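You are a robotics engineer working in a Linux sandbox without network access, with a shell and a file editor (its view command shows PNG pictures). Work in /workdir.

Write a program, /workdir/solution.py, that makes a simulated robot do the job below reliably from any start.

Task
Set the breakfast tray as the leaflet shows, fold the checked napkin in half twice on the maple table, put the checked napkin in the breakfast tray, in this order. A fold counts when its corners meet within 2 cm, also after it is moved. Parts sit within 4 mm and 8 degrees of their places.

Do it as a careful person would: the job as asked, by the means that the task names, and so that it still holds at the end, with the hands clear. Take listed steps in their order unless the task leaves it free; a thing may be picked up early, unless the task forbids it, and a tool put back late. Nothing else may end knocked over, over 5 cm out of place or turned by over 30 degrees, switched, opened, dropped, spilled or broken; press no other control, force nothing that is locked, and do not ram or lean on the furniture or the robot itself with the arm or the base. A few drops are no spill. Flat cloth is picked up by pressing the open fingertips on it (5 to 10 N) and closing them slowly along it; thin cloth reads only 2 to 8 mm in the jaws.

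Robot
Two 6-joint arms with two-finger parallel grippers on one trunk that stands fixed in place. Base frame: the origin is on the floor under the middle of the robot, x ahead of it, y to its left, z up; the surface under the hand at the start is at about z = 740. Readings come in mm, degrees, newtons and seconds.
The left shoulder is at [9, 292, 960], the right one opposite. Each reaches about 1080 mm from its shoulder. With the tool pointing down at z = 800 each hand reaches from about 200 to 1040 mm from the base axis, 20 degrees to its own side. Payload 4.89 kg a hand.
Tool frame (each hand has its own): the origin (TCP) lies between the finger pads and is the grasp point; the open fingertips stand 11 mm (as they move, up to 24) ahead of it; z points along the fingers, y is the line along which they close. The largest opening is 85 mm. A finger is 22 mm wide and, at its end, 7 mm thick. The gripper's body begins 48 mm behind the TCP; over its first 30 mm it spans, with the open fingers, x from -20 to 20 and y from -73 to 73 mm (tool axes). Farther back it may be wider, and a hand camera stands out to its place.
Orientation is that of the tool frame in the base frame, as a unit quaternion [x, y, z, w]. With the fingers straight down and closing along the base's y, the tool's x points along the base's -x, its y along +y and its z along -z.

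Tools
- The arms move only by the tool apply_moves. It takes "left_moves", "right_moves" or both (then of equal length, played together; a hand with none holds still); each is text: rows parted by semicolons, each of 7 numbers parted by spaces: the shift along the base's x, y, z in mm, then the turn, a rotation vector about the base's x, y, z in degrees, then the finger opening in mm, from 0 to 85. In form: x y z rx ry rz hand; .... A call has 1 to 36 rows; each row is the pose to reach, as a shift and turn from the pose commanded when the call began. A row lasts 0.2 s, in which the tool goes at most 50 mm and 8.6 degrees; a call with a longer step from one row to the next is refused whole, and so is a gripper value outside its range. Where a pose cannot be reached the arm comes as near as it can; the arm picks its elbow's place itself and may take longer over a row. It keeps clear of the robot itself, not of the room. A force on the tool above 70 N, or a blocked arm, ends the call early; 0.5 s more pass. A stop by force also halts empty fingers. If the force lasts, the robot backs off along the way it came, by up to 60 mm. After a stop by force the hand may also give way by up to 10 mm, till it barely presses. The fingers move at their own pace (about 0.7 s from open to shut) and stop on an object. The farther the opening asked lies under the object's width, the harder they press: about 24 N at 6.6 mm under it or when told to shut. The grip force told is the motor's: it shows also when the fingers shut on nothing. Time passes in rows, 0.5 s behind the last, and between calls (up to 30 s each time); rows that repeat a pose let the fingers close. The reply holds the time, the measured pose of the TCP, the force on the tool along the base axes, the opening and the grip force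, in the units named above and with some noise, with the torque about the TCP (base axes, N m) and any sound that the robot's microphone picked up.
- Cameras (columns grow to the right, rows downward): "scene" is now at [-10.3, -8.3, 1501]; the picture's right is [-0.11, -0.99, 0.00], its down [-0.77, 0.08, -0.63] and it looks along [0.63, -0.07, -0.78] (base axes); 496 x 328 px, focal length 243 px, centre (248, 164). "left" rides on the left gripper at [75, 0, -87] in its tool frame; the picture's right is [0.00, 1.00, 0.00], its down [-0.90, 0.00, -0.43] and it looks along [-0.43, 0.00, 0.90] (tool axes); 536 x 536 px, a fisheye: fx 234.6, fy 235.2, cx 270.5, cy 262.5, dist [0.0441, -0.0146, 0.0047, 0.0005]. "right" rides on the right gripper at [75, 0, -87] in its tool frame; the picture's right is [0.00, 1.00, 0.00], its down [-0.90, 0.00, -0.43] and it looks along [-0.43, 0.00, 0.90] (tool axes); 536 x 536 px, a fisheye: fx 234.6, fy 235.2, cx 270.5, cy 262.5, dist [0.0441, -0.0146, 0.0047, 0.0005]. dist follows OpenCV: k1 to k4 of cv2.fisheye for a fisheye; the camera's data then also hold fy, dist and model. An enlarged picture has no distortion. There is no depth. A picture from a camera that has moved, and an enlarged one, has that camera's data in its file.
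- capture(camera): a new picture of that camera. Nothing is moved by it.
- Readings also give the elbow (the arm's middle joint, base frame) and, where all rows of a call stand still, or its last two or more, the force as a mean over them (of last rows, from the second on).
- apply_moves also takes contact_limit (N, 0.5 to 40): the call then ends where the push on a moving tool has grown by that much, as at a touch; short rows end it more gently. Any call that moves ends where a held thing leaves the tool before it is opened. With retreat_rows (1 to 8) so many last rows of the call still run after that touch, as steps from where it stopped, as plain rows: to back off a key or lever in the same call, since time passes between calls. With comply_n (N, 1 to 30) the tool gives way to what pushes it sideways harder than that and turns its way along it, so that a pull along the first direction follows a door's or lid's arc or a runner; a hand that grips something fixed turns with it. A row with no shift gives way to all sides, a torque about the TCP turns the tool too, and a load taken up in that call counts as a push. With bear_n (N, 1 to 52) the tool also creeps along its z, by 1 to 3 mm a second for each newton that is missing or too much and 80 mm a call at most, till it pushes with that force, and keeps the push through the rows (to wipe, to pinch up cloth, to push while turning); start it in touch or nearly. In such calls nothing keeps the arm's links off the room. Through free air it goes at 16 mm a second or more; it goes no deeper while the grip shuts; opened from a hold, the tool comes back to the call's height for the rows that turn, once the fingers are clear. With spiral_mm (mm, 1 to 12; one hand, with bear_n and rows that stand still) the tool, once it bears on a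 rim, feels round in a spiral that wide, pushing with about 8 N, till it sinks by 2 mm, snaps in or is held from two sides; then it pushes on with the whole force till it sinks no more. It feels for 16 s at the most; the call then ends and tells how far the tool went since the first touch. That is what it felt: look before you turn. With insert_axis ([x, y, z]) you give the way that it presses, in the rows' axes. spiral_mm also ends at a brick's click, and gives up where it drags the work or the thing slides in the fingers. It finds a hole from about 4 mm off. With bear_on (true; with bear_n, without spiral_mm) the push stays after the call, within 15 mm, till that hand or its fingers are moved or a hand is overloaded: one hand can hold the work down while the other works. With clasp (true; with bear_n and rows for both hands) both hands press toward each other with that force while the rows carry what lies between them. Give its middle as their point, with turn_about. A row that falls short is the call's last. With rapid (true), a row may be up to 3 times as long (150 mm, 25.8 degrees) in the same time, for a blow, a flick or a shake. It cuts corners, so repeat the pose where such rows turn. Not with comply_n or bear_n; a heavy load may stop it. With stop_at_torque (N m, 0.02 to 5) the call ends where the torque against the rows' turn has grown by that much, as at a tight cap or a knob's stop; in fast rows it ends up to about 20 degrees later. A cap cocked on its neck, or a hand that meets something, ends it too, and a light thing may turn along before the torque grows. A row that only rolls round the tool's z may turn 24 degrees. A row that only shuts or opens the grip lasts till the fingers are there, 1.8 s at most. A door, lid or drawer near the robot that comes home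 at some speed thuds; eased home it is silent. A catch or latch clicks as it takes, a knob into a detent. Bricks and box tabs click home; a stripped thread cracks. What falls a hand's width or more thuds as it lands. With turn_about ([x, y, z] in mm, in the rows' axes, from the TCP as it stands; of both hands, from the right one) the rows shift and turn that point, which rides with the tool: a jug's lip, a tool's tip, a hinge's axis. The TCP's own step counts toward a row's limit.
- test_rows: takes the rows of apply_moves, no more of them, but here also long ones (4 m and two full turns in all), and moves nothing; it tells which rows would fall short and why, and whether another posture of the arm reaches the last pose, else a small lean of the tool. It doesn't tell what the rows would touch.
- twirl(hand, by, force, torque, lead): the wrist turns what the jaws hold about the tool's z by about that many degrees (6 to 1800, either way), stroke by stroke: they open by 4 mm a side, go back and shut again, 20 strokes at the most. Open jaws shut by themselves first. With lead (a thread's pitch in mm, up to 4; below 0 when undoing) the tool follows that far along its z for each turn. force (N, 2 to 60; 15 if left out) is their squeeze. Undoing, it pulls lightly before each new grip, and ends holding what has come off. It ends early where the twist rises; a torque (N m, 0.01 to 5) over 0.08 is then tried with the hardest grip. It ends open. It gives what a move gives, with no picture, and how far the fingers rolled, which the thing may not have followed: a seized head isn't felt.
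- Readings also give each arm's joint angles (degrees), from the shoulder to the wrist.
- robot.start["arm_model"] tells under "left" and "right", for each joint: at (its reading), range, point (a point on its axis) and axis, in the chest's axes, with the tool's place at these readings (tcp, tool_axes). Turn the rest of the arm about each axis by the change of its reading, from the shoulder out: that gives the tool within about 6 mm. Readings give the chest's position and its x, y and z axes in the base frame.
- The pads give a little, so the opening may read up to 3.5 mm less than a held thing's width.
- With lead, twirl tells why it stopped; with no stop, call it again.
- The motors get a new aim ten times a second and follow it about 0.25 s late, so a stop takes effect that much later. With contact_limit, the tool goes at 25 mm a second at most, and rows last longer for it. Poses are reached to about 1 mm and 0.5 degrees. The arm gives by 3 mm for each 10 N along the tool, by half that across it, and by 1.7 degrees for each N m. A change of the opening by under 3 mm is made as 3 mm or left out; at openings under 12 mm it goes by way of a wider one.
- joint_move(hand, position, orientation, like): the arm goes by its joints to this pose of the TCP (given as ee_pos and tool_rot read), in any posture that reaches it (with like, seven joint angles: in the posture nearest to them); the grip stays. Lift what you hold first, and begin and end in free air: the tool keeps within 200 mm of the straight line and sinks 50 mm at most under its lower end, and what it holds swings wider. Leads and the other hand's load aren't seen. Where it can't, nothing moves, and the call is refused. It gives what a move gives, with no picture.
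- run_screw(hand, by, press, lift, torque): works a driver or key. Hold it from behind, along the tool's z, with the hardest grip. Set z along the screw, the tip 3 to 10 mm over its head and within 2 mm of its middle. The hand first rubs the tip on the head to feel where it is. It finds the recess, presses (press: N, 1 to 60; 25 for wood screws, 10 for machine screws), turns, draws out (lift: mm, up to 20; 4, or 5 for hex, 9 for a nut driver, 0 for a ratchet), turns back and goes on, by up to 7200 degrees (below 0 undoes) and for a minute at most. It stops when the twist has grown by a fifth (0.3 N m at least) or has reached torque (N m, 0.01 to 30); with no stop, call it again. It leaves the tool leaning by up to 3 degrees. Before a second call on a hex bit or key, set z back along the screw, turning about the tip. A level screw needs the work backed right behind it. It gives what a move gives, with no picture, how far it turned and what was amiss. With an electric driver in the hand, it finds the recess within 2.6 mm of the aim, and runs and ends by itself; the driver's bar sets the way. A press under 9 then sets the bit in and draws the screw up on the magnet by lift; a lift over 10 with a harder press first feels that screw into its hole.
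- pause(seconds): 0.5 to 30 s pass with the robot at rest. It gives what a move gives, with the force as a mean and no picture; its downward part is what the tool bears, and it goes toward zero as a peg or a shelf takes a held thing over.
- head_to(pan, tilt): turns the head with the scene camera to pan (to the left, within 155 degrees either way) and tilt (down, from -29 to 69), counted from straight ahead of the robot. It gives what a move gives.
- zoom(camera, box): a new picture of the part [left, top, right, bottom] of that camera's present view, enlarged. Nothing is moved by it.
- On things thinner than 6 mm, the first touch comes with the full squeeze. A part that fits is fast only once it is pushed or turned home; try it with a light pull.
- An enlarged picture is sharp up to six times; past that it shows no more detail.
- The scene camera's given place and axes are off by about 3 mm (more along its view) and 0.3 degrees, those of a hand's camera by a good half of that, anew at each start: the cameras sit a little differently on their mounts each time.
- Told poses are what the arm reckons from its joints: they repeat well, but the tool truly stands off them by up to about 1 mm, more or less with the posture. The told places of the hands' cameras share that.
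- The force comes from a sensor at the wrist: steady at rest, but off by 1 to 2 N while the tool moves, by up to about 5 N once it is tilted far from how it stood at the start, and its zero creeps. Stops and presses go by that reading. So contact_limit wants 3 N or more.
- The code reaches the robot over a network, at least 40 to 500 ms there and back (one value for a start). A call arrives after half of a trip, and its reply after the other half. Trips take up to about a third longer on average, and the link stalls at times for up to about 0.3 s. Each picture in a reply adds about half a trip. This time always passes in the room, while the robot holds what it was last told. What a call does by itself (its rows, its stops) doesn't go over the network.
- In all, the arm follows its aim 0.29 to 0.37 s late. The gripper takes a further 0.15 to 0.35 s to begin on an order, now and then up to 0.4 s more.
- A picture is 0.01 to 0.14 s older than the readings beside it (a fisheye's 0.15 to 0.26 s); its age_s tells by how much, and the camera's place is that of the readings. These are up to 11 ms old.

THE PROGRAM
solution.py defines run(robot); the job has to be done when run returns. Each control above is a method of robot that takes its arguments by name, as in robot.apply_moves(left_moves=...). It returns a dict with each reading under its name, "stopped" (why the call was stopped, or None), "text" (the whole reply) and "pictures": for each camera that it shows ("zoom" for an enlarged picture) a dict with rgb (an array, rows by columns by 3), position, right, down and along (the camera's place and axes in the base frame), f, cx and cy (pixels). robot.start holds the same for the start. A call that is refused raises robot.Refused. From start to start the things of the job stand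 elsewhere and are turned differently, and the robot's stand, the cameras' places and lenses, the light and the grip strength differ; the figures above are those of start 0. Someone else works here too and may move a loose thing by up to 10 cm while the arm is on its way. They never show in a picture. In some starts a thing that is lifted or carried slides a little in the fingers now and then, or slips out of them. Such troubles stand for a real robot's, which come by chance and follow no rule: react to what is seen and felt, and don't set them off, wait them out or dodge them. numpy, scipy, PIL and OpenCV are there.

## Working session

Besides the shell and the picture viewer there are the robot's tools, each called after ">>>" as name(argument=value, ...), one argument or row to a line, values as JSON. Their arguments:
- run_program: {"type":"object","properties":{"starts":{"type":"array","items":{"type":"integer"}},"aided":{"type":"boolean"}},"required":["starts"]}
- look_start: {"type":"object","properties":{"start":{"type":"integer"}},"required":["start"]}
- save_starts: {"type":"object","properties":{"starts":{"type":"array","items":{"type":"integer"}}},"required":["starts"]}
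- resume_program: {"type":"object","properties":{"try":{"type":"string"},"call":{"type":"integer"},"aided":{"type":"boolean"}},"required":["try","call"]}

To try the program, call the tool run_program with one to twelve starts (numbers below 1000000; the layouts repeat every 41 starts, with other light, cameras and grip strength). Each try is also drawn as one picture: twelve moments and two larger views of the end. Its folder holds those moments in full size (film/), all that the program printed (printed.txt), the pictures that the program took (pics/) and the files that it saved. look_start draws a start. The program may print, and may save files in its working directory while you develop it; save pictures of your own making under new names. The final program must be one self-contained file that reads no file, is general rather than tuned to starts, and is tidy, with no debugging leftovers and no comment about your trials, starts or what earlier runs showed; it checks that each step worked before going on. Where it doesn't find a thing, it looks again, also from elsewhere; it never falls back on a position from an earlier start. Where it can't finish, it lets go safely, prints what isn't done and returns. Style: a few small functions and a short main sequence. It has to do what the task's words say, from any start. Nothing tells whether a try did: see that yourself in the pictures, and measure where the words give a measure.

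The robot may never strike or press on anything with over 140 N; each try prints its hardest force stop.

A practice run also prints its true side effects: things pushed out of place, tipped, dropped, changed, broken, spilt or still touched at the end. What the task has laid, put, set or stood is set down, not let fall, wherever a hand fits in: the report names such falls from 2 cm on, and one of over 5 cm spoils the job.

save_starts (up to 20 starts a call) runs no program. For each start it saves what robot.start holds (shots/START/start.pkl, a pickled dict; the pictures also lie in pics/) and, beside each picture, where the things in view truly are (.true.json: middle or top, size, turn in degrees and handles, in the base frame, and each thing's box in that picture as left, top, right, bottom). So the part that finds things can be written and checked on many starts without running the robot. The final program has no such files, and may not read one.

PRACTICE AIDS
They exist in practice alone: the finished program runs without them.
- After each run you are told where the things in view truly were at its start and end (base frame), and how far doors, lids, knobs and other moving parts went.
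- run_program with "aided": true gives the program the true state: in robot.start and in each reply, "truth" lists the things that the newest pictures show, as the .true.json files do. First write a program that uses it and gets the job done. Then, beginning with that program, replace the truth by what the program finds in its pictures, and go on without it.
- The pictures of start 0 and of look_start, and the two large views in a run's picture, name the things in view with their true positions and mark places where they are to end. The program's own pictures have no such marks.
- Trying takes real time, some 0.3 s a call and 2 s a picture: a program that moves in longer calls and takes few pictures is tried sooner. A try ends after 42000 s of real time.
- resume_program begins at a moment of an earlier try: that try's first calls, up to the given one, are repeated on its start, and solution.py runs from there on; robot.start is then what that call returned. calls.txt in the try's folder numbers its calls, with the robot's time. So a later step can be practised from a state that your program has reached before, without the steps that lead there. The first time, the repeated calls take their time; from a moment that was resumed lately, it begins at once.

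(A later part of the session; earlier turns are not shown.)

```bash
cd /workdir; cat src/c_see.py
```

```text
# ---------------------------------------------------------------- seeing the napkin

SIDE = 293.0    # length of the napkin's side
CHECK = 33.5    # period of its pattern
BORDER = 4.4    # a hem runs this far outside the middle of a stripe
ACROSS = np.linspace(2, 2 + CHECK, 16, endpoint=False)


@dataclass
class Corner:
    """A square corner; the cloth lies between its side `first` and the side left of that."""
    tip: np.ndarray
    first: np.ndarray

    @property
    def second(self):
        return perp(self.first)


@dataclass
class Hem:
    """A straight piece of the napkin's own border, with the cloth on its left."""
    start: np.ndarray
    end: np.ndarray
    quality: float
    first_corner: Corner = None
    last_corner: Corner = None

    @property
    def along(self):
        return unit(self.end - self.start)

    @property
    def length(self):
        return dist(self.start, self.end)


def cloth_mask(top):
    """Where the napkin is. Its colours lie on one curve from white to yellow; wood is redder."""
    lit = top.seen & (top.light > -1.3)
    tint = np.clip(top.yellow, -0.3, 0.7)
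    curve = np.array([-0.23, 0.36, -0.055])
    dots = morph(lit & (top.yellow > 0.26) & (top.red - np.polyval(curve, tint) < 0.07), cv2.MORPH_OPEN, 2 / top.scale)
    dots &= largest(away(dots) * top.scale < 24, dots)
    if dots.sum() * top.scale ** 2 < 400:
        return None
    gap = away(dots) * top.scale
    core = morph(dots, cv2.MORPH_CLOSE, 20 / top.scale) & lit
    curve[1:] += np.polyfit(tint[core], (top.red - np.polyval(curve, tint))[core], 1)
    shade = top.light - blur(top.light * dots, 14 / top.scale) / (blur(dots, 14 / top.scale) + 1e-12)
    features = np.dstack([70 + 900 * (top.red - np.polyval(curve, tint)),
                          120 + 150 * np.minimum(top.yellow, -0.22), 120 + 25 * np.clip(shade, -3, 0.2)])
    labels = np.where((gap > 32) | ~top.seen, cv2.GC_BGD, cv2.GC_PR_BGD).astype(np.uint8)
    labels[core | (lit & (gap < 24) & (features[..., 0] < 88) & (shade > -0.3))] = cv2.GC_PR_FGD
    labels[morph(dots, cv2.MORPH_ERODE, 2 / top.scale) | morph(core, cv2.MORPH_ERODE, 10 / top.scale)] = cv2.GC_FGD
    box = ndimage.find_objects((gap < 48).astype(int))[0]
    part = np.ascontiguousarray(labels[box])
    cv2.setRNGSeed(0)
    cv2.grabCut(np.ascontiguousarray(features[box].clip(0, 255).astype(np.uint8)), part, None,
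                np.zeros((1, 65)), np.zeros((1, 65)), 2, cv2.GC_INIT_WITH_MASK)
    labels[box] = part
    return ndimage.binary_fill_holes(largest(morph(labels & 1, cv2.MORPH_OPEN, 2 / top.scale)))


def straight_runs(outline, tolerance=4.0, least=45):
    count, ring, runs, last = len(outline), np.vstack([outline, outline]), [], 0
    for first in range(count):
        last, grew = max(last, first + 2), False
        while last + 1 < first + count:
            chord = ring[first:last + 2] - ring[first]
            if np.abs(chord @ perp(chord[-1])).max() >= tolerance * np.linalg.norm(chord[-1]):
                break
            last, grew = last + 1, True
        if grew and dist(ring[last], ring[first]) >= least:
            runs.append(ring[first:last + 1])
    return runs


def hem_offset(wave):
    """How far a hem lies from the line at which the phase of the stripes was taken."""
    return wrap(np.angle(wave) * CHECK / (2 * np.pi) - BORDER, CHECK / 2)


class Cloth:
    """The napkin in a top view: its outline, hems and corners."""

    def __init__(self, top, mask):
        self.top, self.mask = top, mask.astype(np.float32)
        self.pattern = np.clip(1 - np.exp(-top.yellow - 0.24), 0, 0.62)
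        self.pattern /= np.percentile(self.pattern[mask], 90)
        self.centre = top.world(np.argwhere(mask).mean(0))
        self.area = mask.sum() * top.scale ** 2
        self.outline = self.trace(mask)
        self.hems = self.find_hems()
        self.corners = []
        for corner in filter(None, (c for hem in self.hems for c in (hem.first_corner, hem.last_corner))):
            if all(dist(corner.tip, known.tip) > 12 for known in self.corners):
                self.corners.append(corner)

    def trace(self, mask, spacing=3.0):
        contour = max(cv2.findContours(mask.astype(np.uint8), cv2.RETR_EXTERNAL, cv2.CHAIN_APPROX_NONE)[0], key=len)
        ring = self.top.world(ndimage.gaussian_filter1d(contour[:, 0, ::-1].astype(float), 2, axis=0, mode='wrap'))
        if cv2.contourArea(ring.astype(np.float32), oriented=True) < 0:
            ring = ring[::-1]
        ring = np.vstack([ring, ring[:1]])
        run = np.r_[0, np.cumsum(np.linalg.norm(np.diff(ring, axis=0), axis=1))]
        return np.stack([np.interp(np.arange(0, run[-1], spacing), run, c) for c in ring.T], 1)

    def covers(self, xy):
        return self.top.at(self.mask, xy) > 0.5

    def weave(self, origin, along, lengths, depths=ACROSS):
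        """Complex amplitudes of the stripes that run along a strip and of those that cross it."""
        strip = self.top.at(self.pattern, origin + lengths[:, None, None] * along + depths[None, :, None] * perp(along))
        strip = (strip - strip.mean()) / 0.16
        return (np.mean(strip * np.exp(2j * np.pi * depths / CHECK)[None, :]),
                np.mean(strip * np.exp(2j * np.pi * lengths / CHECK)[:, None]))

    def hem_along(self, run):
        """The hem that a straight run of the outline follows; None where it is a mere fold."""
        middle = run[2:-2].mean(0)
        along = np.linalg.svd(run[2:-2] - middle, full_matrices=False)[2][0]
        along *= np.sign(along @ (run[-1] - run[0]))
        lengths = np.arange((run[0] - middle) @ along, (run[-1] - middle) @ along, 2.0)
        waves = {turn: self.weave(middle, heading(bearing(along) + turn), lengths)[0] for turn in range(-10, 11)}
        turn = max(waves, key=lambda t: abs(waves[t]))
        wave = waves[turn]
        if abs(wave) < 0.55 or abs(hem_offset(wave)) > 4 or abs(np.radians(turn)) * np.ptp(lengths) > 9:
            return None
        along = heading(bearing(along) + turn)
        line = middle + perp(along) * hem_offset(wave) + np.arange(lengths[0] - 25, lengths[-1] + 25)[:, None] * along
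        line = line[largest(self.covers(line + 7 * perp(along)) & ~self.covers(line - 9 * perp(along)))]
        return Hem(line[0], line[-1], abs(wave)) if len(line) > 40 else None

    def corner_at(self, guess, first_side):
        """The napkin's own corner near a place, if the cloth lies flat there, left of `first_side`."""
        sides = [heading(bearing(first_side) + turn) for turn in range(-12, 13, 2)]
        x = max(sides, key=lambda side: np.abs(self.weave(guess, side, ACROSS)).sum())
        y, waves = perp(x), np.array(self.weave(guess, x, ACROSS))
        if np.abs(waves).min() < 0.55 or np.abs(hem_offset(waves)).max() > 5.5:
            return None
        corner = guess + y * hem_offset(waves[0]) + x * hem_offset(waves[1])
        out = np.arange(10, 45, 3.0)[:, None]
        inside, outside = (self.covers(corner + np.vstack([out * x + d * y, out * y + d * x])).mean() for d in (6, -6))
        return Corner(corner, x) if inside > 0.9 and outside < 0.1 else None

    def grain(self, xy):
        """Heading of the threads round a place, to a quarter turn."""
        slope = np.dstack(np.gradient(blur(self.pattern, 2))) @ (1, 1j) * morph(self.mask, cv2.MORPH_ERODE, 5)
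        weight = np.exp(-np.sum((self.top.world(np.dstack(np.indices(slope.shape))) - xy) ** 2, -1) / 800)
        return np.degrees(np.angle(np.sum(weight * np.abs(slope) ** 2 * np.exp(4j * np.angle(slope))))) / 4

    def rough_corners(self):
        """Tips of the outline whose sides roughly follow the threads."""
        ring, found = self.outline, []
        ahead, behind = ((np.roll(ring, shift, 0) - ring) @ (1, 1j) for shift in (-12, 12))
        angle = np.angle(behind / ahead, deg=True) % 360
        for k in np.flatnonzero((angle == ndimage.minimum_filter1d(angle, 15, mode='wrap')) & (angle < 145)):
            inward = np.angle(ahead[k], deg=True) + angle[k] / 2
            turn = wrap(self.grain(ring[k] + 38 * heading(inward)) - inward + 45, 90)
            if abs(turn) < 32:
                found.append(Corner(ring[k], heading(inward - 45 + turn)))
        return found

    def outer_corner(self, guess, first_side):
        """The square corner of the outline near a place, whether hems or folds make it."""
        ring, outward = self.outline, -unit(first_side + perp(first_side))
        near = np.linalg.norm(ring - guess, axis=1) < 70
        if not near.any():
            return None
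        ring = np.roll(ring, -np.argmax(np.where(near, ring @ outward, -np.inf)), 0)
        ahead, behind = ring[4:22], ring[-21:-3]

        def misfit(x):
            offsets = np.r_[ahead @ perp(x) - np.median(ahead @ perp(x)), behind @ x - np.median(behind @ x)]
            return np.abs(offsets).mean()

        x = min((heading(bearing(first_side) + turn) for turn in range(-25, 26)), key=misfit)
        tip = x * np.median(behind @ x) + perp(x) * np.median(ahead @ perp(x))
        return Corner(tip, x) if misfit(x) < 4 else None

    def box(self):
        """The corners of the rectangle that fits the outline best, and how far the outline strays from it."""
        ring, tangents = self.outline, np.roll(self.outline, -3, 0) - np.roll(self.outline, 3, 0)
        tangents = tangents @ (1, 1j)
        yaw = np.degrees(np.angle(np.sum(tangents ** 4))) / 4
        sides = [heading(yaw + 90 * k) for k in range(4)]
        lines = [np.median(ring[np.abs(np.angle(tangents / (side @ (1, 1j)))) < np.pi / 4] @ perp(side)) for side in sides]
        depth = np.min([ring @ perp(side) - line for side, line in zip(sides, lines)], 0)
        return ([Corner(perp(sides[k]) * lines[k] + perp(sides[k - 1]) * lines[k - 1], sides[k]) for k in range(4)],
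                np.abs(depth).max())

    def find_hems(self):
        found, kept = filter(None, map(self.hem_along, straight_runs(self.outline))), []
        for hem in sorted(found, key=lambda h: -h.length * min(h.quality, 0.9)):
            middle = (hem.start + hem.end) / 2
            if not any(k.along @ hem.along > 0.9 and 0 < (middle - k.start) @ k.along < k.length for k in kept):
                hem.first_corner = self.corner_at(hem.start, hem.along)
                hem.last_corner = self.corner_at(hem.end, perp(hem.along))
                kept.append(hem)
        return kept


def see_edge(top, guess):
    """Where along x the table's front edge runs, from the step in brightness and colour."""
    band = np.abs(top.world(np.indices(top.light.shape)[0][:, :1])[:, 0] - guess) < 25
    step = sum(np.abs(np.median(np.gradient(image, axis=0), axis=1)) for image in (top.light, top.red, top.yellow))
    return top.world((np.argmax(blur(step[:, None], 1)[:, 0] * band), 0))[0]


def see_cloth(pictures, centre, half, z=TABLE + 2, scale=1.0):
    top = Top(pictures, centre, half, z, scale)
    mask = cloth_mask(top)
    return Cloth(top, mask) if mask is not None and mask.sum() * scale ** 2 > 1500 else None
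```

```bash
cd /workdir; cat src/d_act.py src/e_napkin.py
```

```text
# ---------------------------------------------------------------- handling the napkin

GAPE = 42.0             # opening at the start of a pinch
REACH = GAPE / 2 + 7    # a pinch is centred this far inside the hem, so both fingertips stand on the cloth
MARGIN = 15.0           # and this far from the corner beside it
NEAREST = 113.0         # least distance between the two hands
HANG = 300.0            # height from which the napkin hangs free
JUT = 33.0              # how far the folded napkin stands out over the table's edge to be gripped
SCOOP = 50.0            # the fingers come at it there this far turned to their hand's own side
ASIDE = 118.0           # and at least this far from the middle, where the arm has room
PRESS = 4.0             # force with which fingertips smooth or slide the cloth


@dataclass
class Hold:
    """Two pinches on one border, in the order that has the cloth on the left.

    Each is a place and the border's direction there. `taut` is how far apart they may be drawn,
    and `corners` counts those of them that sit at one of the napkin's own corners.
    """
    places: tuple
    directions: tuple
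    taut: float
    corners: int

    @property
    def span(self):
        return dist(*self.places)

    @property
    def turn(self):
        """Heading from the border into the cloth."""
        return float(wrap(bearing(self.places[0] - self.places[1]) - 90, 360))

    @property
    def promise(self):
        skew = max(abs(wrap(bearing(way) - self.turn - 90, 180)) for way in self.directions)
        return self.span + 45 * self.corners - 0.35 * abs(self.turn) - 3 * max(0.0, skew - 10)


def corner_hold(first, last, length, corners=2):
    margin = MARGIN if corners == 2 else MARGIN + 7
    places = (first.tip + margin * first.first + REACH * first.second,
              last.tip + margin * last.second + REACH * last.first)
    return Hold(places, (first.first, -last.second), length - 2 * margin, corners)


def hem_holds(hem):
    """Holds on a hem: at its ends, and farther in for where an end is out of reach."""
    ends = [corner.tip + sign * MARGIN * hem.along if corner else None
            for corner, sign in ((hem.first_corner, 1), (hem.last_corner, -1))]
    firsts = [ends[0]] + [hem.start + d * hem.along for d in (24, 50, 80)]
    lasts = [ends[1]] + [hem.end - d * hem.along for d in (24, 50, 80)]
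    inward = REACH * perp(hem.along)
    return [Hold((a + inward, b + inward), (hem.along, hem.along), (b - a) @ hem.along, int(i * j == 0))
            for i, a in enumerate(firsts) for j, b in enumerate(lasts) if a is not None and b is not None]


def holds(cloth, bench):
    """The ways to take the napkin with both hands."""
    found = [hold for hem in cloth.hems for hold in hem_holds(hem)]
    ends = [(corner, 1) for corner in cloth.corners] + [(corner, 0) for corner in cloth.rough_corners()]
    for a, own_a in ends:
        for b, own_b in ends:
            way = b.tip - a.tip
            if 120 < np.hypot(*way) < SIDE + 12 and min(unit(way) @ a.first, -unit(way) @ b.second) > 0.85:
                found.append(corner_hold(a, b, SIDE, own_a + own_b))
    return [hold for hold in found if min(hold.span, hold.taut) > 85
            and all(bench.free(place, perp(along)) and cloth.covers(place + 20 * perp(along))
                    for place, along in zip(hold.places, hold.directions))]


def tips(cloth, bench):
    """Places to lift the napkin by with one hand: how promising each is, and the way into the cloth from it."""
    options = [(dist(c.tip, cloth.centre) + 60, c.tip, unit(c.first + c.second)) for c in cloth.corners]
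    ring = cloth.outline
    for tip, before, after in zip(ring[::3], np.roll(ring, 12, 0)[::3], np.roll(ring, -12, 0)[::3]):
        inward = perp(unit(after - before))
        if cloth.covers(tip + 45 * inward):
            options.append((dist(tip, cloth.centre) + ((before + after) - 2 * tip) @ inward - 50, tip, inward))
    return [(promise, tip + 30 * inward, inward) for promise, tip, inward in options
            if bench.free(tip + 30 * inward, inward) and dist(tip, ARM_BASE['right']) < 890]


def look_down(rig, xy, half=230):
    """Look at a square of the table with the right hand's camera."""
    rig.travel(left=pose(PARK['left'], HIGH, 0, 0, 0, 85), right=pose(xy + (50, 0), TABLE + 1.9 * half, 0, 0, 0, 85))
    return see_cloth(rig.tiles('right', xy, half), xy, half)


def fingers_at(xy, height, yaw, tilt=0.0):
    """The way point that has the tips of nearly shut fingers at a height above the table."""
    return aim(np.array([*xy, TABLE + height]), TOUCH - TABLE, yaw, tilt)


def abreast(middle, span, height, turn=0.0):
    """Way points for two hands that hold a border, cameras outward. They lean apart where the wrists would meet."""
    tilt = max(0.0, NEAREST + 120 * np.sin(np.radians(turn)) ** 2 - span) / 9
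    side = heading(turn + 90) * span / 2
    return {'left': fingers_at(middle + side, height, turn - 90, tilt),
            'right': fingers_at(middle - side, height, turn + 90, tilt)}


def together(steps):
    return {hand: [step[hand] for step in steps] for hand in steps[0]}


def raised(ways, height, grip=KEEP):
    return {hand: np.r_[way[:2], way[2] + height, way[3:6], grip] for hand, way in ways.items()}


def finger_length(opening):
    """How far the fingertips stand ahead of the TCP."""
    return float(np.interp(opening, (0, 41, 60, 72, 85), (TOUCH - TABLE, 23.5, 20.5, 16.7, 11)))


def stroke(rig, hands, start, end, force, shift=(0.0, 0.0)):
    """Let a push on the table build up, then move the fingers at an even pace while the hands shift.

    The slight rocking keeps the rows at their normal length.
    """
    def row(hand, share, rock):
        way, opening = rig.pose(hand), start + share * (end - start)
        return pose(way[:2] + share * np.array(shift), way[2] + finger_length(opening) - finger_length(start),
                    way[3] + 0.6 * rock, grip=opening)

    shares = [0, 0, *np.linspace(0, 1, int(abs(end - start) / 5) + 1)]
    rig.move(bear_n=force, **{hand: [row(hand, share, k % 2 == 0) for k, share in enumerate(shares)] for hand in hands})


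def pinch(rig, ways, clearance, force, gape=GAPE):
    """Press open fingertips on the cloth and close them."""
    short = finger_length(0) - finger_length(gape)
    rig.move(**together([raised(ways, 45, gape), raised(ways, clearance - short)]))
    rig.move(contact_limit=4, **raised(ways, -12 - short))
    stroke(rig, ways, gape, 0, force)


def unpinch(rig, hands, shift=(0.0, 0.0)):
    """Undo a pinch: the fingertips press lightly and draw the ridge flat as they open."""
    rig.move(contact_limit=3, **{hand: pose(z=TOUCH - 8) for hand in hands})
    stroke(rig, hands, 0, GAPE, PRESS, shift)
    rig.move(step=30, **{hand: pose(z=TOUCH + 70) for hand in hands})


def holding(rig):
    return [hand for hand in HANDS if rig.grip[hand] < 1 and rig.width(hand) > 0.8]


def grasp(rig, ways, clearance, thick=()):
    """Pinch till every hand feels cloth, and the hands named in `thick` two layers of it."""
    missed = ways
    for force in (7, 10, 10):
        pinch(rig, missed, clearance, force)
        missed = {hand: way for hand, way in missed.items() if rig.width(hand) < (3.2 if hand in thick else 0.8)}
        if not missed:
            return True
        unpinch(rig, missed)
    if holding(rig):
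        unpinch(rig, holding(rig))
    return False


def trail_out(rig, lane, hand, side):
    """Trail the napkin along the table from the place that one hand holds; it starts on the given side."""
    other = HANDS[hand == 'left']
    start, end = (lane + (130, y * side) for y in (210, -210))
    rig.insist(**{hand: pose(z=TOUCH + 300), other: [pose(z=HIGH, grip=85), pose(PARK[other], HIGH, 0, 0, 0)]})
    rig.insist(**{hand: [fingers_at(start, 350, 0), pose(), fingers_at(end, 10, 0)]})
    unpinch(rig, [hand])


def lift_by_tip(rig, lane, options):
    """Take the napkin at the best of some places with the right hand and trail it out behind the front edge."""
    if not options:
        raise Trouble('the napkin lies where the fingers cannot get at it')
    _, spot, inward = max(options, key=lambda option: option[0])
    yaw = easy_yaw('right', spot, bearing(inward) - 90)
    ways = {'right': fingers_at(spot, 0, yaw)}
    rig.travel(**raised(ways, 150, GAPE))
    if grasp(rig, ways, 25):
        trail_out(rig, lane, 'right', np.sign(inward @ heading(yaw + 90)))


def approach(rig, hold):
    """How both hands can stand over a hold, turned its way or the opposite way, and the way points to it."""
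    middle = np.mean(hold.places, 0)
    for turn, order in ((hold.turn, (0, 1)), (wrap(hold.turn + 180, 360), (1, 0))):
        ways = abreast(middle, hold.span, 0, turn)
        for hand, k in zip(HANDS, order):
            ways[hand][3] += wrap(bearing(hold.directions[k]) - ways[hand][3], 180)
        steps = [abreast(middle, 340, 220), abreast(middle, 290, 190, turn), raised(ways, 110, GAPE), ways]
        if abs(turn) < 105 and rig.reaches(**together(steps)):
            return turn, steps
    return None


def hoist(rig, lane, hold, turn):
    """Lift the napkin till it hangs and draw the hands apart till its border is taut; tells their distance."""
    start, end = np.mean(hold.places, 0), lane + (80, 0)
    span = hold.taut if hold.taut < hold.span + 10 else hold.span
    rig.insist(**together([abreast(start + k * (end - start), hold.span + k * (span - hold.span),
                                   130 + k * (HANG - 130), turn * (1 - k)) for k in np.linspace(0, 1, 5)]))
    if span < hold.taut and len(holding(rig)) == 2:
        if rig.move(step=2.5, contact_limit=4, **abreast(end, hold.taut, HANG)):
            return dist(rig.position('left'), rig.position('right')) - 6
    return hold.taut


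def draw_on(rig, lane, stance, depth):
    """Draw the lower half of the hanging napkin onto the table over the front edge, which smooths it."""
    rig.insist(**together([stance(lane + (-10, 0), HANG), stance(lane + (-10, 0), 185)]))
    rig.insist(step=28, **together([stance(lane + (x, 0), z) for x, z in ((140, 185), (depth, 105))]))


def lay_down(rig, lane, stance):
    """Leave the held border on the napkin, well behind the one that lies in front."""
    rig.insist(step=30, **together([stance(lane + (x, 0), z) for x, z in ((230, 100), (205, 50), (168, 14))]))
    rig.move(**{hand: pose(grip=GAPE) for hand in HANDS})
    rig.move(step=30, **{hand: pose(z=TOUCH + 90) for hand in HANDS})


def trailing_corners(rig, lane, length):
    """The two corners that lie on the table, that far apart, while the opposite border is held; the left one first."""
    tips = []
    for hand, first_side in (('left', heading(-90)), ('right', heading(0))):
        guess = lane + (50, SIGN[hand] * length / 2)
        cloth = see_cloth([rig.zoom(hand, guess, 90)], guess, 90)
        corner = cloth and cloth.outer_corner(guess, first_side)
        if not corner:
            return None
        tips.append(corner.tip)
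    return tips if abs(dist(*tips) - length) < 11 else None


def fold_over(rig, lane, stance, length):
    """Lay out the hanging napkin and, if it lies true, bring the held corners down on the lying ones."""
    draw_on(rig, lane, stance, 210)
    tips = len(holding(rig)) == 2 and trailing_corners(rig, lane, length)
    if not tips:
        lay_down(rig, lane, stance)
        return False
    middle, turn = np.mean(tips, 0), bearing(tips[0] - tips[1]) - 90
    rig.insist(step=20, **together([stance(middle + x * heading(turn), z, turn)
                                    for x, z in ((120, 95), (60, 55), (REACH, 25), (REACH, 10))]))
    return True


def wipe_off(rig, hand, outward):
    """Let go of a corner that is held by its faces and stroke it down."""
    way = rig.pose(hand)
    rig.move(**{hand: pose(grip=16)})
    rig.move(step=12, **{hand: [pose(way[:2] + d * outward, way[2] + z) for d, z in ((24, 2), (38, 20))]})
    rig.move(**{hand: pose(z=way[2] + 100)})


def neat(cloth, length, width, slack):
    """The corners of the napkin if it lies as a rectangle of that size."""
    if cloth is None:
        return None
    corners, stray = cloth.box()
    sides = sorted(dist(corners[k].tip, corners[k + 1].tip) for k in range(2))
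    return corners if max(abs(sides[1] - length), abs(sides[0] - width), stray - 3) < slack else None


def slide(rig, spot, yaw, goal, turned):
    """Press two fingertips on the folded napkin and slide it."""
    ways = {'right': fingers_at(spot, 0, yaw)}
    rig.travel(**raised(ways, 90, 80))
    rig.move(**raised(ways, 4))
    rig.move(contact_limit=3, **raised(ways, -20))
    rig.move(step=12, bear_n=PRESS, right=[pose(spot), pose(spot), pose(goal, yaw=turned)])
    rig.move(step=30, right=pose(z=TOUCH + 60))


def push_to_edge(rig, hand, edge, corners, skew):
    """Slide the folded napkin till the near corner that a hand is to take juts out, with the napkin turned by `skew`.

    Tells where that corner and the one behind it are, and where along x the edge runs.
    """
    side, width = SIGN[hand], None
    for _ in range(4):
        inward = max((corner.first for corner in corners), key=lambda way: way[0])
        tips = np.array([corner.tip for corner in corners])
        far, width = tips[np.argmax(tips @ (inward - side * perp(inward)))], width or np.ptp(tips @ inward)
        tip = far - width * inward
        if abs(edge - tip[0] - JUT) < 6 and side * tip[1] > ASIDE - 10:
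            return tip, far, edge
        goal, ahead = np.array([edge - JUT, side * ASIDE]), heading(skew)
        slide(rig, tip + 75 * inward + side * 70 * perp(inward), bearing(inward),
              goal + 75 * ahead + side * 70 * perp(ahead), skew)
        length = np.ptp(tips @ perp(inward))
        cloth = look_down(rig, goal + 70 * ahead + side * length / 2 * perp(ahead), 60 + length / 2)
        corners = neat(cloth, length, width - 4, 14)
        if not corners:
            break
        edge = see_edge(cloth.top, edge)
    return None


def under(hand, xy, height, lean, opening):
    """The way point of a leaning hand that has its lower fingertip at a place."""
    side = SIGN[hand]
    way = pose(xy, TABLE + height, side * (SCOOP - 90), 0, side * lean, opening)
    way[:3] -= attitude(way).apply([0, -side * opening / 2, finger_length(opening)])
    return way


def take_corner(rig, hand, tip, edge):
    """Grip all layers of a jutting corner by their faces; tells where the fingertips are, if they hold it."""
    ahead = heading(SIGN[hand] * SCOOP)
    spot = tip + ahead * (edge - 14 - tip[0]) / ahead[0]
    for lean in (55, 50, 45, 40):
        steps = [under(hand, spot, 110, 0, 75)] + [under(hand, spot - back * ahead, z, lean, 75)
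                                                   for back, z in ((20, 50), (42, 10), (42, -30), (14, -36))]
        if rig.reaches(**{hand: steps}):
            break
    rig.travel(**{hand: steps[:2]})
    rig.move(step=25, **{hand: steps[2:]})
    for _ in range(3):
        rise = [under(hand, spot, z, lean, opening) for z, opening in np.linspace((-36, 75), (6, 33), 7)]
        if not rig.move(contact_limit=4, **{hand: rise}):
            break
        spot = spot - (5, 0)
    rig.move(**{hand: [under(hand, spot, 6, lean, opening) for opening in (22, 11, 0)]})
    return spot if hand in holding(rig) else None


def lay_in_tray(rig, tray):
    """Trail the hanging napkin across the tray's floor, away from the block, and wipe the fingers off its corner."""
    centre, length, floor = tray.middle, SIDE / 2 ** 0.5 - 27, FLOOR - TABLE
    outward = bearing(centre - ARM_BASE['right'])
    back = min((heading(tray.yaw + a) for a in (45, 135)), key=lambda v: abs(wrap(bearing(v) + 90 - outward, 180)))
    yaw, end = easy_yaw('right', centre, bearing(back) + 90), centre - 70 * back

    def above(share, height):
        return fingers_at(end + share * length * back, floor + height, yaw)

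    rig.insist(step=30, right=[above(1.1, HANG), above(1.1, length + 15), pose(), pose()])
    rig.insist(step=20, right=[above(1.1, length), above(0.3, 0.25 * length), above(0, 9)])
    wipe_off(rig, 'right', -back)


# ---------------------------------------------------------------- the napkin's steps

def fold_again(rig, edge, corners):
    """Make the second fold. The left hand grips the two open corners by their faces, the right one pinches the crease."""
    jutting = push_to_edge(rig, 'left', edge, corners, -15)
    if not jutting:
        return False
    tip, far, edge = jutting
    rig.travel(right=pose((edge + 200, -200), TOUCH + HANG, 90))
    near = take_corner(rig, 'left', tip, edge)
    if near is None:
        return False
    inward = unit(far - tip)
    crease, turn = far - MARGIN * inward + REACH * perp(inward), bearing(inward) + 90
    ways = {'right': fingers_at(crease, 0, turn + 90, 12)}
    rig.travel(right=[fingers_at(crease + (60, 0), 220, turn + 90, 12), raised(ways, 110, GAPE)['right']])
    if not grasp(rig, ways, 10):
        return False
    span = (crease - near) @ inward

    def stance(middle, height, turn=0.0):
        side = heading(turn + 90) * span / 2
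        return {'left': fingers_at(middle + side, height + min(20, height / 5), turn - 90, 25),
                'right': fingers_at(middle - side, height, turn + 90, 12 * abs(np.sin(np.radians(turn))))}

    lane = np.array([edge, -ASIDE - SIDE / 4])
    start, end = (near + crease) / 2 + (50, 20), lane + (80, 0)
    rig.insist(step=30, **together([stance(start + k * (end - start), 130 + k * (HANG - 130), turn * (1 - k))
                                    for k in np.linspace(0, 1, 5)]))
    if not fold_over(rig, lane, stance, dist(tip, far)):
        return False
    unpinch(rig, ['right'])
    wipe_off(rig, 'left', -heading(rig.pose('left')[3] + 90))
    return True


def stow(rig, bench, corners):
    """Carry the folded napkin to the tray; tells whether it lies neatly on the tray's floor."""
    jutting = push_to_edge(rig, 'right', bench.front[0], corners, 0)
    spot = take_corner(rig, 'right', jutting[0], jutting[2]) if jutting else None
    if spot is None:
        return False
    ahead = heading(-SCOOP)
    rig.insist(step=25, right=[under('right', spot + 25 * ahead, 70, 35, 0),
                               fingers_at(spot + 110 * ahead, 200, 90 - SCOOP), pose(z=TOUCH + HANG)])
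    lay_in_tray(rig, bench.tray)
    corners = neat(look_down(rig, bench.tray.middle, 150), SIDE / 2 + 3, SIDE / 2, 14)
    return bool(corners) and min(bench.tray.depth(corner.tip) for corner in corners) > 0
```

```bash
cd /workdir; cat dev/src_run019/e_napkin.py; echo ------; cat dev/e7.py; echo -----; cat dev/e14.py; echo -----; cat dev/e12.py; echo ----; cat dev/clothlog.py dev/hooks.py dev/mk.sh; grep -n "def swing" -A28 dev/src_run019/d_act.py
```

```text
# ---------------------------------------------------------------- the napkin's steps

def fold_once(rig, bench, cloth, dice):
    """Spread the napkin further; if two of its corners can be held, fold it. Tells whether it was folded."""
    options = [(hold.promise + dice.uniform(0, 15), hold) for hold in holds(cloth, bench)]
    for promise, hold in sorted(options, key=lambda option: -option[0])[:8]:
        stance = promise > 95 and approach(rig, hold)
        if stance:
            return swing(rig, bench.lane, hold, stance, SIDE, 1)
    lift_by_tip(rig, bench.lane, [(promise + dice.uniform(0, 30), *rest) for promise, *rest in tips(cloth, bench)])
    return False


def fold_again(rig, lane):
    """Check the first fold and make the second; gives the corners of the square if both are neat."""
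    corners = neat(look_down(rig, lane + (115, 0), 190), SIDE, SIDE / 2, 7)
    if not corners:
        return None
    k = int(np.argmin([corner.first[0] for corner in corners]))
    far, near = corners[k], corners[(k + 1) % 4]
    width = dist(far.tip, near.tip)
    hold = corner_hold(far, near, width)
    stance = approach(rig, hold)
    if not stance or not swing(rig, lane, hold, stance, width, 2):
        return None
    return neat(look_down(rig, lane + (115, 0), 135), SIDE / 2 + 2, SIDE / 2, 9)


def stow(rig, bench, corners):
    """Carry the folded napkin to the tray; tells whether it lies neatly on the tray's floor."""
    jutting = push_to_edge(rig, bench.lane, corners)
    if not jutting or not take_corner(rig, *jutting):
        return False
    lay_in_tray(rig, bench.tray)
    corners = neat(look_down(rig, bench.tray.middle, 150), SIDE / 2 + 3, SIDE / 2, 14)
    return bool(corners) and min(bench.tray.depth(corner.tip) for corner in corners) > 0


def shake_out(rig, bench, cloth, dice):
    """Undo folds by lifting the napkin at a far tip, where its layers join."""
    lift_by_tip(rig, bench.lane, [(promise + spot[0] + dice.uniform(0, 60), spot, inward)
                                  for promise, spot, inward in tips(cloth, bench)])


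def fold_and_stow(rig, bench):
    """Go on spreading and folding till the napkin lies neatly in the tray."""
    dice, patience = np.random.default_rng(0), 6
    for _ in range(40):
        cloth = find_napkin(rig, bench)
        if not patience or dist(cloth.centre, bench.lane + (130, 0)) > 200:
            shake_out(rig, bench, cloth, dice)
            patience = 6
        elif fold_once(rig, bench, cloth, dice):
            corners = fold_again(rig, bench.lane)
            if corners and stow(rig, bench, corners):
                return
            patience = 0
        else:
            patience -= 1
    raise Trouble('the napkin is not folded twice and laid in the tray')
------
def one_hand(rig, bench, cloth, skip):
    for spot, inward in tips(cloth):
        if not bench.free(spot, inward) or any(dist(spot, s) < 40 for s in skip) or dist(spot, ARM_BASE['right']) > 885: continue
        yaw = easy_yaw('right', spot, bearing(inward) - 90); ways = {'right': fingers_at(spot, 0, yaw)}
        rig.travel(**raised(ways, 150, GAPE)); pinch(rig, ways, 25)
        if not holding(rig, ['right']): let_go(rig, ['right']); return spot
        return trail_out(rig, bench.lane, 'right', np.sign(inward @ perp(heading(yaw))))
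    print(' NO TIP'); return None
def lay_down(rig, lane, span):
    rig.insist(step=30, **together([abreast(lane + (195, 0), span, 50), abreast(lane + (172, 0), span, 14)])); let_go(rig, HANDS)
def swing(rig, bench, hold, length, variant):
    """the napkin hangs from a hold; fold it if its lower corners lie well"""
    lane = bench.lane
    for attempt in range(2):
        draw_on(rig, lane, hold.span); corners = trailing_corners(rig, lane, hold.span); N = stage(rig, 'half', corners=[c and c.tip for c in corners])
        C = np.array(N['own_corners']) - [*lane, 740]; print(' w', [rig.width(h) for h in HANDS], 'seen', [c and (c.tip - lane).round().tolist() for c in corners], 'true', C[np.argsort(C[:, 2])].round().tolist(), end='')
        if len(holding(rig)) < 2: break
        if None not in corners and abs(dist(corners[0].tip, corners[1].tip) - length) < 11:
            middle = corners[0].tip / 2 + corners[1].tip / 2; turn = bearing(corners[0].tip - corners[1].tip) - 90
            shift = heading(turn) * GAPE / 2 * variant
            fold_back(rig, [c.tip + shift for c in corners], hold.span)
            rig.move(contact_limit=3, **{h: pose(z=TOUCH - 8) for h in HANDS}); snap_tips(rig, 'right', 'down')
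            G = [0, 0] + list(np.linspace(0, GAPE, 9))
            rig.move(bear_n=PRESS, **{h: [pose(rig.position(h)[:2] - shift * g / GAPE, yaw=rig.pose(h)[3] + 0.6 * (k % 2 == 0), grip=g) for k, g in enumerate(G)] for h in HANDS})
            snap_tips(rig, 'right', 'opened'); rig.move(step=30, **{h: pose(z=TOUCH + 70) for h in HANDS})
            return True
        if attempt == 0: rig.insist(**together([abreast(lane + (150, 0), hold.span, 220), abreast(lane + (70, 0), hold.span, HANG)]))
    lay_down(rig, lane, hold.span); return False
def carry(rig, bench, cloth, kind, target, yaws, floor):
    C, stray = cloth.box(); centre = np.mean([c.tip for c in C], 0); N = TRUTH['checked napkin']; own = np.mean(N['own_corners'], 0)[:2]
    k = int(np.argmin([dist(c.tip, own) for c in C]))
    if kind == 'drag': k = int(np.argmax([(c.tip - centre) @ (target - centre) for c in C]))
    if kind in ('corner', 'drag'): inward = unit(centre - C[k].tip); spot = C[k].tip + 38 * inward; L = 207 - 38 - 21; yaws = yaws + 45
    else:
        k = (k + 2) % 4 if kind == 'spine' else k
        k = min((k, (k - 1) % 4), key=lambda k: abs(C[k].first[1 if kind == 'spine' else 0])) if kind != 'spine' else min((k, (k - 1) % 4), key=lambda k: abs(C[k].first[0]))
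        inward = C[k].second; spot = (C[k].tip + C[(k + 1) % 4].tip) / 2 + (REACH + 3) * inward; L = 146 - 31 - 21
    back = dist(spot, centre); yaw = easy_yaw('right', spot, bearing(inward) - 90); ways = {'right': fingers_at(spot, 0, yaw)}
    print(' carry', kind, end='')
    rig.travel(**raised(ways, 130, GAPE)); pinch(rig, ways, 16); snap_tips(rig, 'right', 'pinched')
    if not holding(rig, ['right']): let_go(rig, ['right']); return
    if kind == 'drag':
        way = unit(target - centre); turn = wrap(bearing(-way) - bearing(inward), 360); end = target + back * way
        rig.insist(step=22, right=[fingers_at(spot + 35 * way, 60, yaw + turn / 2), fingers_at((spot + end) / 2, 65, yaw + turn)])
        rig.zoom('scene', (spot + end) / 2, 200); note(rig, 'scene')
        rig.insist(step=22, right=[fingers_at(end - 45 * way, 55, yaw + turn), fingers_at(end, floor + 10, yaw + turn)])
    else:
        turn = wrap(yaws - bearing(inward), 90); final = heading(bearing(inward) + turn); end = target - back * final
        rig.insist(step=30, right=[fingers_at(spot + 0.5 * L * inward, 0.7 * L, yaw), fingers_at(spot + 0.7 * L * inward, L + 45, yaw), fingers_at(end + 1.3 * L * final, L + 45, yaw + turn), pose()])
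        rig.zoom('scene', rig.position('right')[:2], 130, 810); note(rig, 'scene')
        rig.insist(step=20, right=[fingers_at(end + 1.3 * L * final, floor + L + 5, yaw + turn), fingers_at(end, floor + 10, yaw + turn)])
    snap_tips(rig, 'right', 'down'); unpinch(rig, ['right'])
def run(robot):
    rig = Rig(Spy(robot)); seed = int(abs(rig.position('left')[0] * 10))
    rig.travel(**{h: pose(PARK[h], HIGH, 0, 0, 0, 85) for h in HANDS}); robot.head_to(pan=-10, tilt=50); rig.capture('scene')
    bench = true_bench(); lane = bench.lane; variant = seed % 2; print('variant', variant, end='')
    cloth = look_down(rig, np.array(TRUTH['checked napkin']['centre'][:2]), 150); stage(rig, 'heap'); skip = []; heap = True
    while True:
        if cloth is None or rig.reply['time_s'] > 215: return
        for hold in [] if heap else holds(cloth)[:14]:
            turn = take(rig, bench, hold)
            if turn is None: continue
            print(f' hold {hold.span:.0f} c{hold.corners} turn {hold.turn:.0f}/{turn:.0f} w', [rig.width(h) for h in HANDS], end=''); skip = []; folded = False
            hands = holding(rig)
            if len(hands) == 1: trail_out(rig, lane, hands[0], 1 if hands[0] == 'right' else -1)
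            elif not hands: let_go(rig, HANDS)
            elif hold.corners == 2 and turn == hold.turn: folded = swing(rig, bench, hold, SIDE, variant)
            else: draw_on(rig, lane, hold.span); lay_down(rig, lane, hold.span)
            break
        else:
            left = one_hand(rig, bench, cloth, skip); skip = skip[-1:] + [left] if left is not None else []; folded = False
            heap = heap and (left is None or dist(left, cloth.centre) < 170)
        if folded: break
        cloth = look_down(rig, cloth.centre if heap else lane + (125, 0), 150 if heap else 250); stage(rig, 'look')
    cloth = look_down(rig, lane + (120, 0), 190); N = stage(rig, 'fold1'); C, stray = cloth.box()
    print(' box', [round(dist(C[k].tip, C[k - 1].tip)) for k in range(4)], f'stray {stray:.0f}', (np.array(N['own_corners']) - [*lane, 740]).round().tolist(), end='')
    k = int(np.argmax([-c.first[0] for c in C])); a, b = C[k], C[(k + 1) % 4]; width = dist(a.tip, b.tip)
    hold = corner_hold(a, b, width); turn = take(rig, bench, hold)
    print(f' hold {hold.span:.0f} turn {hold.turn:.0f}/{turn} w', [rig.width(h) for h in HANDS], end='')
    if turn is None or not holding(rig): return
    rig.zoom('scene', lane + (70, 0), 170, 900); note(rig, 'scene')
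    if not swing(rig, bench, hold, width, variant): look_down(rig, lane + (120, 0), 190); stage(rig, 'failed2'); return
    cloth = look_down(rig, lane + (120, 0), 130); N = stage(rig, 'fold2')
    kinds = ['corner', 'side', 'drag', 'spine']
    for n in range(4):
        C, stray = cloth.box(); print(' box', [round(dist(C[k].tip, C[k - 1].tip)) for k in range(4)], f'stray {stray:.0f}', end='')
        if (n and (stray > 25 or max(gaps(N)) > 45)) or (n > 1 and rig.reply['time_s'] > 270): break
        target, yaws, floor = (bench.tray.at(0, -39), bench.tray.yaw, 5) if n % 2 == 0 else (lane + (130, -60), 0, 0)
        carry(rig, bench, cloth, kinds[(seed // 2 + n) % 4], target, yaws, floor)
        cloth = look_down(rig, target, 150); N = stage(rig, 'moved')
        if cloth is None: return
-----
spy('draw_on', lambda *a: None, lambda rig, lane, stance, depth: truth(rig, 'hanging', lane + (80, 0), 930))
spy('fold_over', lambda r, rig, lane, *a: truth(rig, 'over', lane + (80, 0)))
def run(robot):
    rig = Rig(Spy(robot).resumed()); bench = true_bench(); lane = bench.lane; edge = lane[0]
    corners = neat(look_down(rig, lane + (115, 0), 190), SIDE, SIDE / 2, 9)
    centre = np.mean([c.tip for c in corners], 0); goal = np.array([centre[0], ASIDE + SIDE / 2])
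    slide(rig, centre + (0, 90), 0, goal + (0, 90), 0)
    corners = neat(look_down(rig, goal, 190), SIDE, SIDE / 2, 12)
    if not fold_again(rig, edge, corners): return
    corners = neat(look_down(rig, np.array([edge + 105, -ASIDE - SIDE / 4]), 135), SIDE / 2, SIDE / 2, 20)
    if corners: stow(rig, bench, corners)
-----
class Enough(Exception): pass
def find_napkin(rig, bench):
    if rig.reply['time_s'] > 400: raise Enough
    rig.capture('scene'); xy = np.array(TRUTH['checked napkin']['centre'][:2])
    cloth = look_down(rig, bench.lane + (130, 0), 250) if dist(xy, bench.lane + (130, 0)) < 170 else look_down(rig, xy, 201)
    if cloth is None: raise Enough
    return cloth
_fold_over = fold_over
def fold_over(rig, corners, span, slide): return _fold_over(rig, corners, span, slide or VARIANT[0])
VARIANT = [0]
def run(robot):
    rig = Rig(Spy(robot)); seed = int(abs(rig.position('left')[0] * 10)); VARIANT[0] = 8 * (seed % 2)
    rig.travel(**{h: pose(PARK[h], HIGH, 0, 0, 0, 85) for h in HANDS}); robot.head_to(pan=-10, tilt=50); rig.capture('scene')
    bench = true_bench()
    try:
        lift_by_tip(rig, bench.lane, tips(find_napkin(rig, bench), bench))
        while rig.reply['time_s'] < 330: fold_and_stow(rig, bench); VARIANT[0] = 8 - VARIANT[0]
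    except (Enough, Trouble) as e: print('\nEND', repr(e))
----
def spy(name, after, before=None):
    f = globals()[name]
    def g(*a, **k):
        if before: before(*a, **k)
        r = f(*a, **k); after(r, *a, **k); return r
    globals()[name] = g
def rel(origin): return str((np.array(TRUTH['checked napkin']['own_corners']) - [*origin, 740]).round().astype(int).tolist()).replace(' ', '')
def widths(rig): return [rig.width(h) for h in HANDS]
def truth(rig, tag, xy, z=760, camera='scene'):
    rig.zoom(camera, xy, 120 if camera == 'scene' else 70, z); N = note(rig, tag); C = np.array(N['own_corners'])
    print(f'\n {tag} t {rig.reply["time_s"]:.0f} w', widths(rig), gaps(N), rel(C.mean(0)[:2]), 'at', C.mean(0)[:2].round(), end='')
def _look(r, rig, xy, half=230):
    stage(rig, 'look' if half > 220 else 'check')
    if r and half <= 220: C, stray = r.box(); print(' box', [round(dist(C[k].tip, C[k - 1].tip)) for k in range(2)], f'stray {stray:.0f}', rel(np.mean(TRUTH['checked napkin']['own_corners'], 0)[:2]), end='')
spy('look_down', _look)
spy('pinch', lambda r, rig, ways, *a: print(' pinch', [rig.width(h) for h in ways], end=''))
spy('hoist', lambda r, rig, lane, hold, turn: print(f' hold {hold.span:.0f}>{r:.0f}/{hold.taut:.0f} c{hold.corners} turn {hold.turn:.0f}/{turn:.0f} w', widths(rig), end=''))
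spy('trail_out', lambda r, rig, lane, hand, side: print(' trail', hand, end=''))
spy('trailing_corners', lambda r, rig, lane, span: (stage(rig, 'half'), print(' w', widths(rig), 'seen', r and [(c - lane).round().tolist() for c in r], 'true', rel(lane), end='')))
spy('push_to_edge', lambda r, *a: r and print(' tip', r[0].round(), f'edge {r[2] - TRUTH["maple table_top"]["top"][0] + 400:.0f}', rel(r[0]), end=''))
spy('take_corner', lambda r, rig, hand, tip, edge: truth(rig, 'scooped', tip, 745, hand))
spy('stow', lambda r, rig, bench, corners: print(' STOWED', r, 'off', (np.array(TRUTH['checked napkin']['centre'][:2]) - bench.tray.middle).round(), end=''))
class Enough(Exception): pass


import pickle, time, builtins
LOG = []; T0 = time.time(); TRUTH = {}
def print(*a, **k):
    with open('log.txt', 'a') as f: builtins.print(*a, **k, file=f)
class Spy:
    def __init__(s, robot): s._r = robot; s.start = robot.start; s.Refused = robot.Refused; s.calls = 0; s.keep(robot.start); s.npics = 0
    def resumed(s):
        s.start = dict(s._r.start); s.start['pictures'] = {c: s.capture(camera=c)['pictures'][c] for c in ('left', 'right', 'scene')}; return s
    def keep(s, r):
        if r.get('pictures') and r.get('truth') is not None: s.latest = r['truth']
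        for t in r.get('truth') or []: TRUTH[t['name'] + ('_top' if 'top' in t else '')] = t
    def __getattr__(s, name):
        def call(**kw):
            r = getattr(s._r, name)(**kw); s.calls += 1; s.keep(r); s.npics += name in ('zoom', 'capture')
            if name == 'apply_moves' and r['stopped'] and 'contact_limit' not in kw: print(f' [STOP call {s.calls}: {str(r["stopped"])[:70]}]', end='')
            if name == 'test_rows' and 'fall short' in r['text']: print(' [short:', r['text'][:110].replace('hand would fall short', '').replace('\n', ' '), ']', end='')
            return r
        return call
def note(rig, tag, **kw):
    N = TRUTH.get('checked napkin')
    LOG.append(dict(tag=tag, call=rig.robot.calls, npics=rig.robot.npics, t=rig.reply['time_s'], N=N, pose={h: rig.pose(h) for h in HANDS}, w={h: rig.width(h) for h in HANDS}, **kw))
    pickle.dump(LOG, open('log.pkl', 'wb')); return N
def snap_tips(rig, hand, tag):
    rig.zoom(hand, rig.position(hand)[:2], 60, rig.position(hand)[2] - 20); note(rig, tag, hand=hand)
_see = see_cloth; VIEWS = []
def see_cloth(pictures, centre, half, **kw):
    c = _see(pictures, centre, half, **kw)
    name = f'v{len(VIEWS):02d}.png'; VIEWS.append(name)
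    cv2.imwrite(name, draw(c, TRUTH.get('checked napkin'), name=name[:3], top=c.top if c else Top(pictures, centre, half, **kw))[:, :, ::-1])
    return c
def gaps(N):
    C = np.array(N['own_corners']); return [round(dist(C[i], C[j])) for i, j in ((0, 1), (1, 2), (2, 3), (3, 0), (0, 2), (1, 3))]
def true_bench():
    tb, b = TRUTH['maple table_top']['top'], TRUTH['breakfast tray']; g = TRUTH.get('grey side tray', dict(centre=[tb[0] + 15, tb[1] + 228], yaw=-90))
    return Bench(np.array([tb[0] - 400, tb[1]]), Tray(np.array(b['centre'][:2]), b['yaw']), Tray(np.array(g['centre'][:2]), g['yaw'], (280, 330)))
def stage(rig, tag, **kw):
    N = note(rig, tag, view=len(VIEWS) - 1, **kw); print(f'\n{tag} v{len(VIEWS) - 1} call {rig.robot.calls} t {rig.reply["time_s"]:.0f} real {time.time() - T0:.0f} open {N["lies_open"]} top {N["top_z"] - 740:.0f}', gaps(N), end=''); return N

def report(rig, tag, xy, half):
    cloth = look_down(rig, xy, half); N = stage(rig, tag)
    if cloth: C, stray = cloth.box(); print(' box', [round(dist(C[k].tip, C[k - 1].tip)) for k in range(2)], f'stray {stray:.0f} z', (np.array(N['own_corners'])[:, 2] - 740).round().astype(int).tolist(), end='')
    return cloth
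#!/bin/sh
# usage: mk.sh extra files...
cd /workdir; cat src/[a-e]_*.py dev/dbg.py dev/hooks.py "$@" > solution.py; python -m py_compile solution.py
243:def swing(rig, lane, hold, stance, length, layers):
244-    """Lift the napkin by a hold and lay it out; if it hangs true from a border of that length, fold it in half.
245-
246-    Of two layers the lower would not follow a fingertip that slides outward, so there that one stands still.
247-    """
248-    turn, steps = stance
249-    rig.travel(**together(steps[:-1]))
250-    if not grasp(rig, steps[-1], 10, ['right'] if layers == 2 else []):
251-        return False
252-    span = hoist(rig, lane, hold, turn)
253-    if len(holding(rig)) == 1:
254-        hand, = holding(rig)
255-        trail_out(rig, lane, hand, (1 if hand == 'left' else -1) * (1 if turn == hold.turn else -1))
256-    if len(holding(rig)) < 2:
257-        return False
258-    true = hold.corners == 2 and turn == hold.turn and span > hold.taut - 10
259-    draw_on(rig, lane, span, 210 if true else 230)
260-    corners = true and len(holding(rig)) == 2 and trailing_corners(rig, lane, span)
261-    if corners and abs(dist(*corners) - length) < 11:
262-        fold_over(rig, corners, span, GAPE / 2 if layers == 1 else 0)
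263-        return True
264-    lay_down(rig, lane, span)
265-    return False
266-
267-
268-def neat(cloth, length, width, slack):
269-    """The corners of the napkin if it lies as a rectangle of that size."""
270-    if cloth is None:
271-        return None
```

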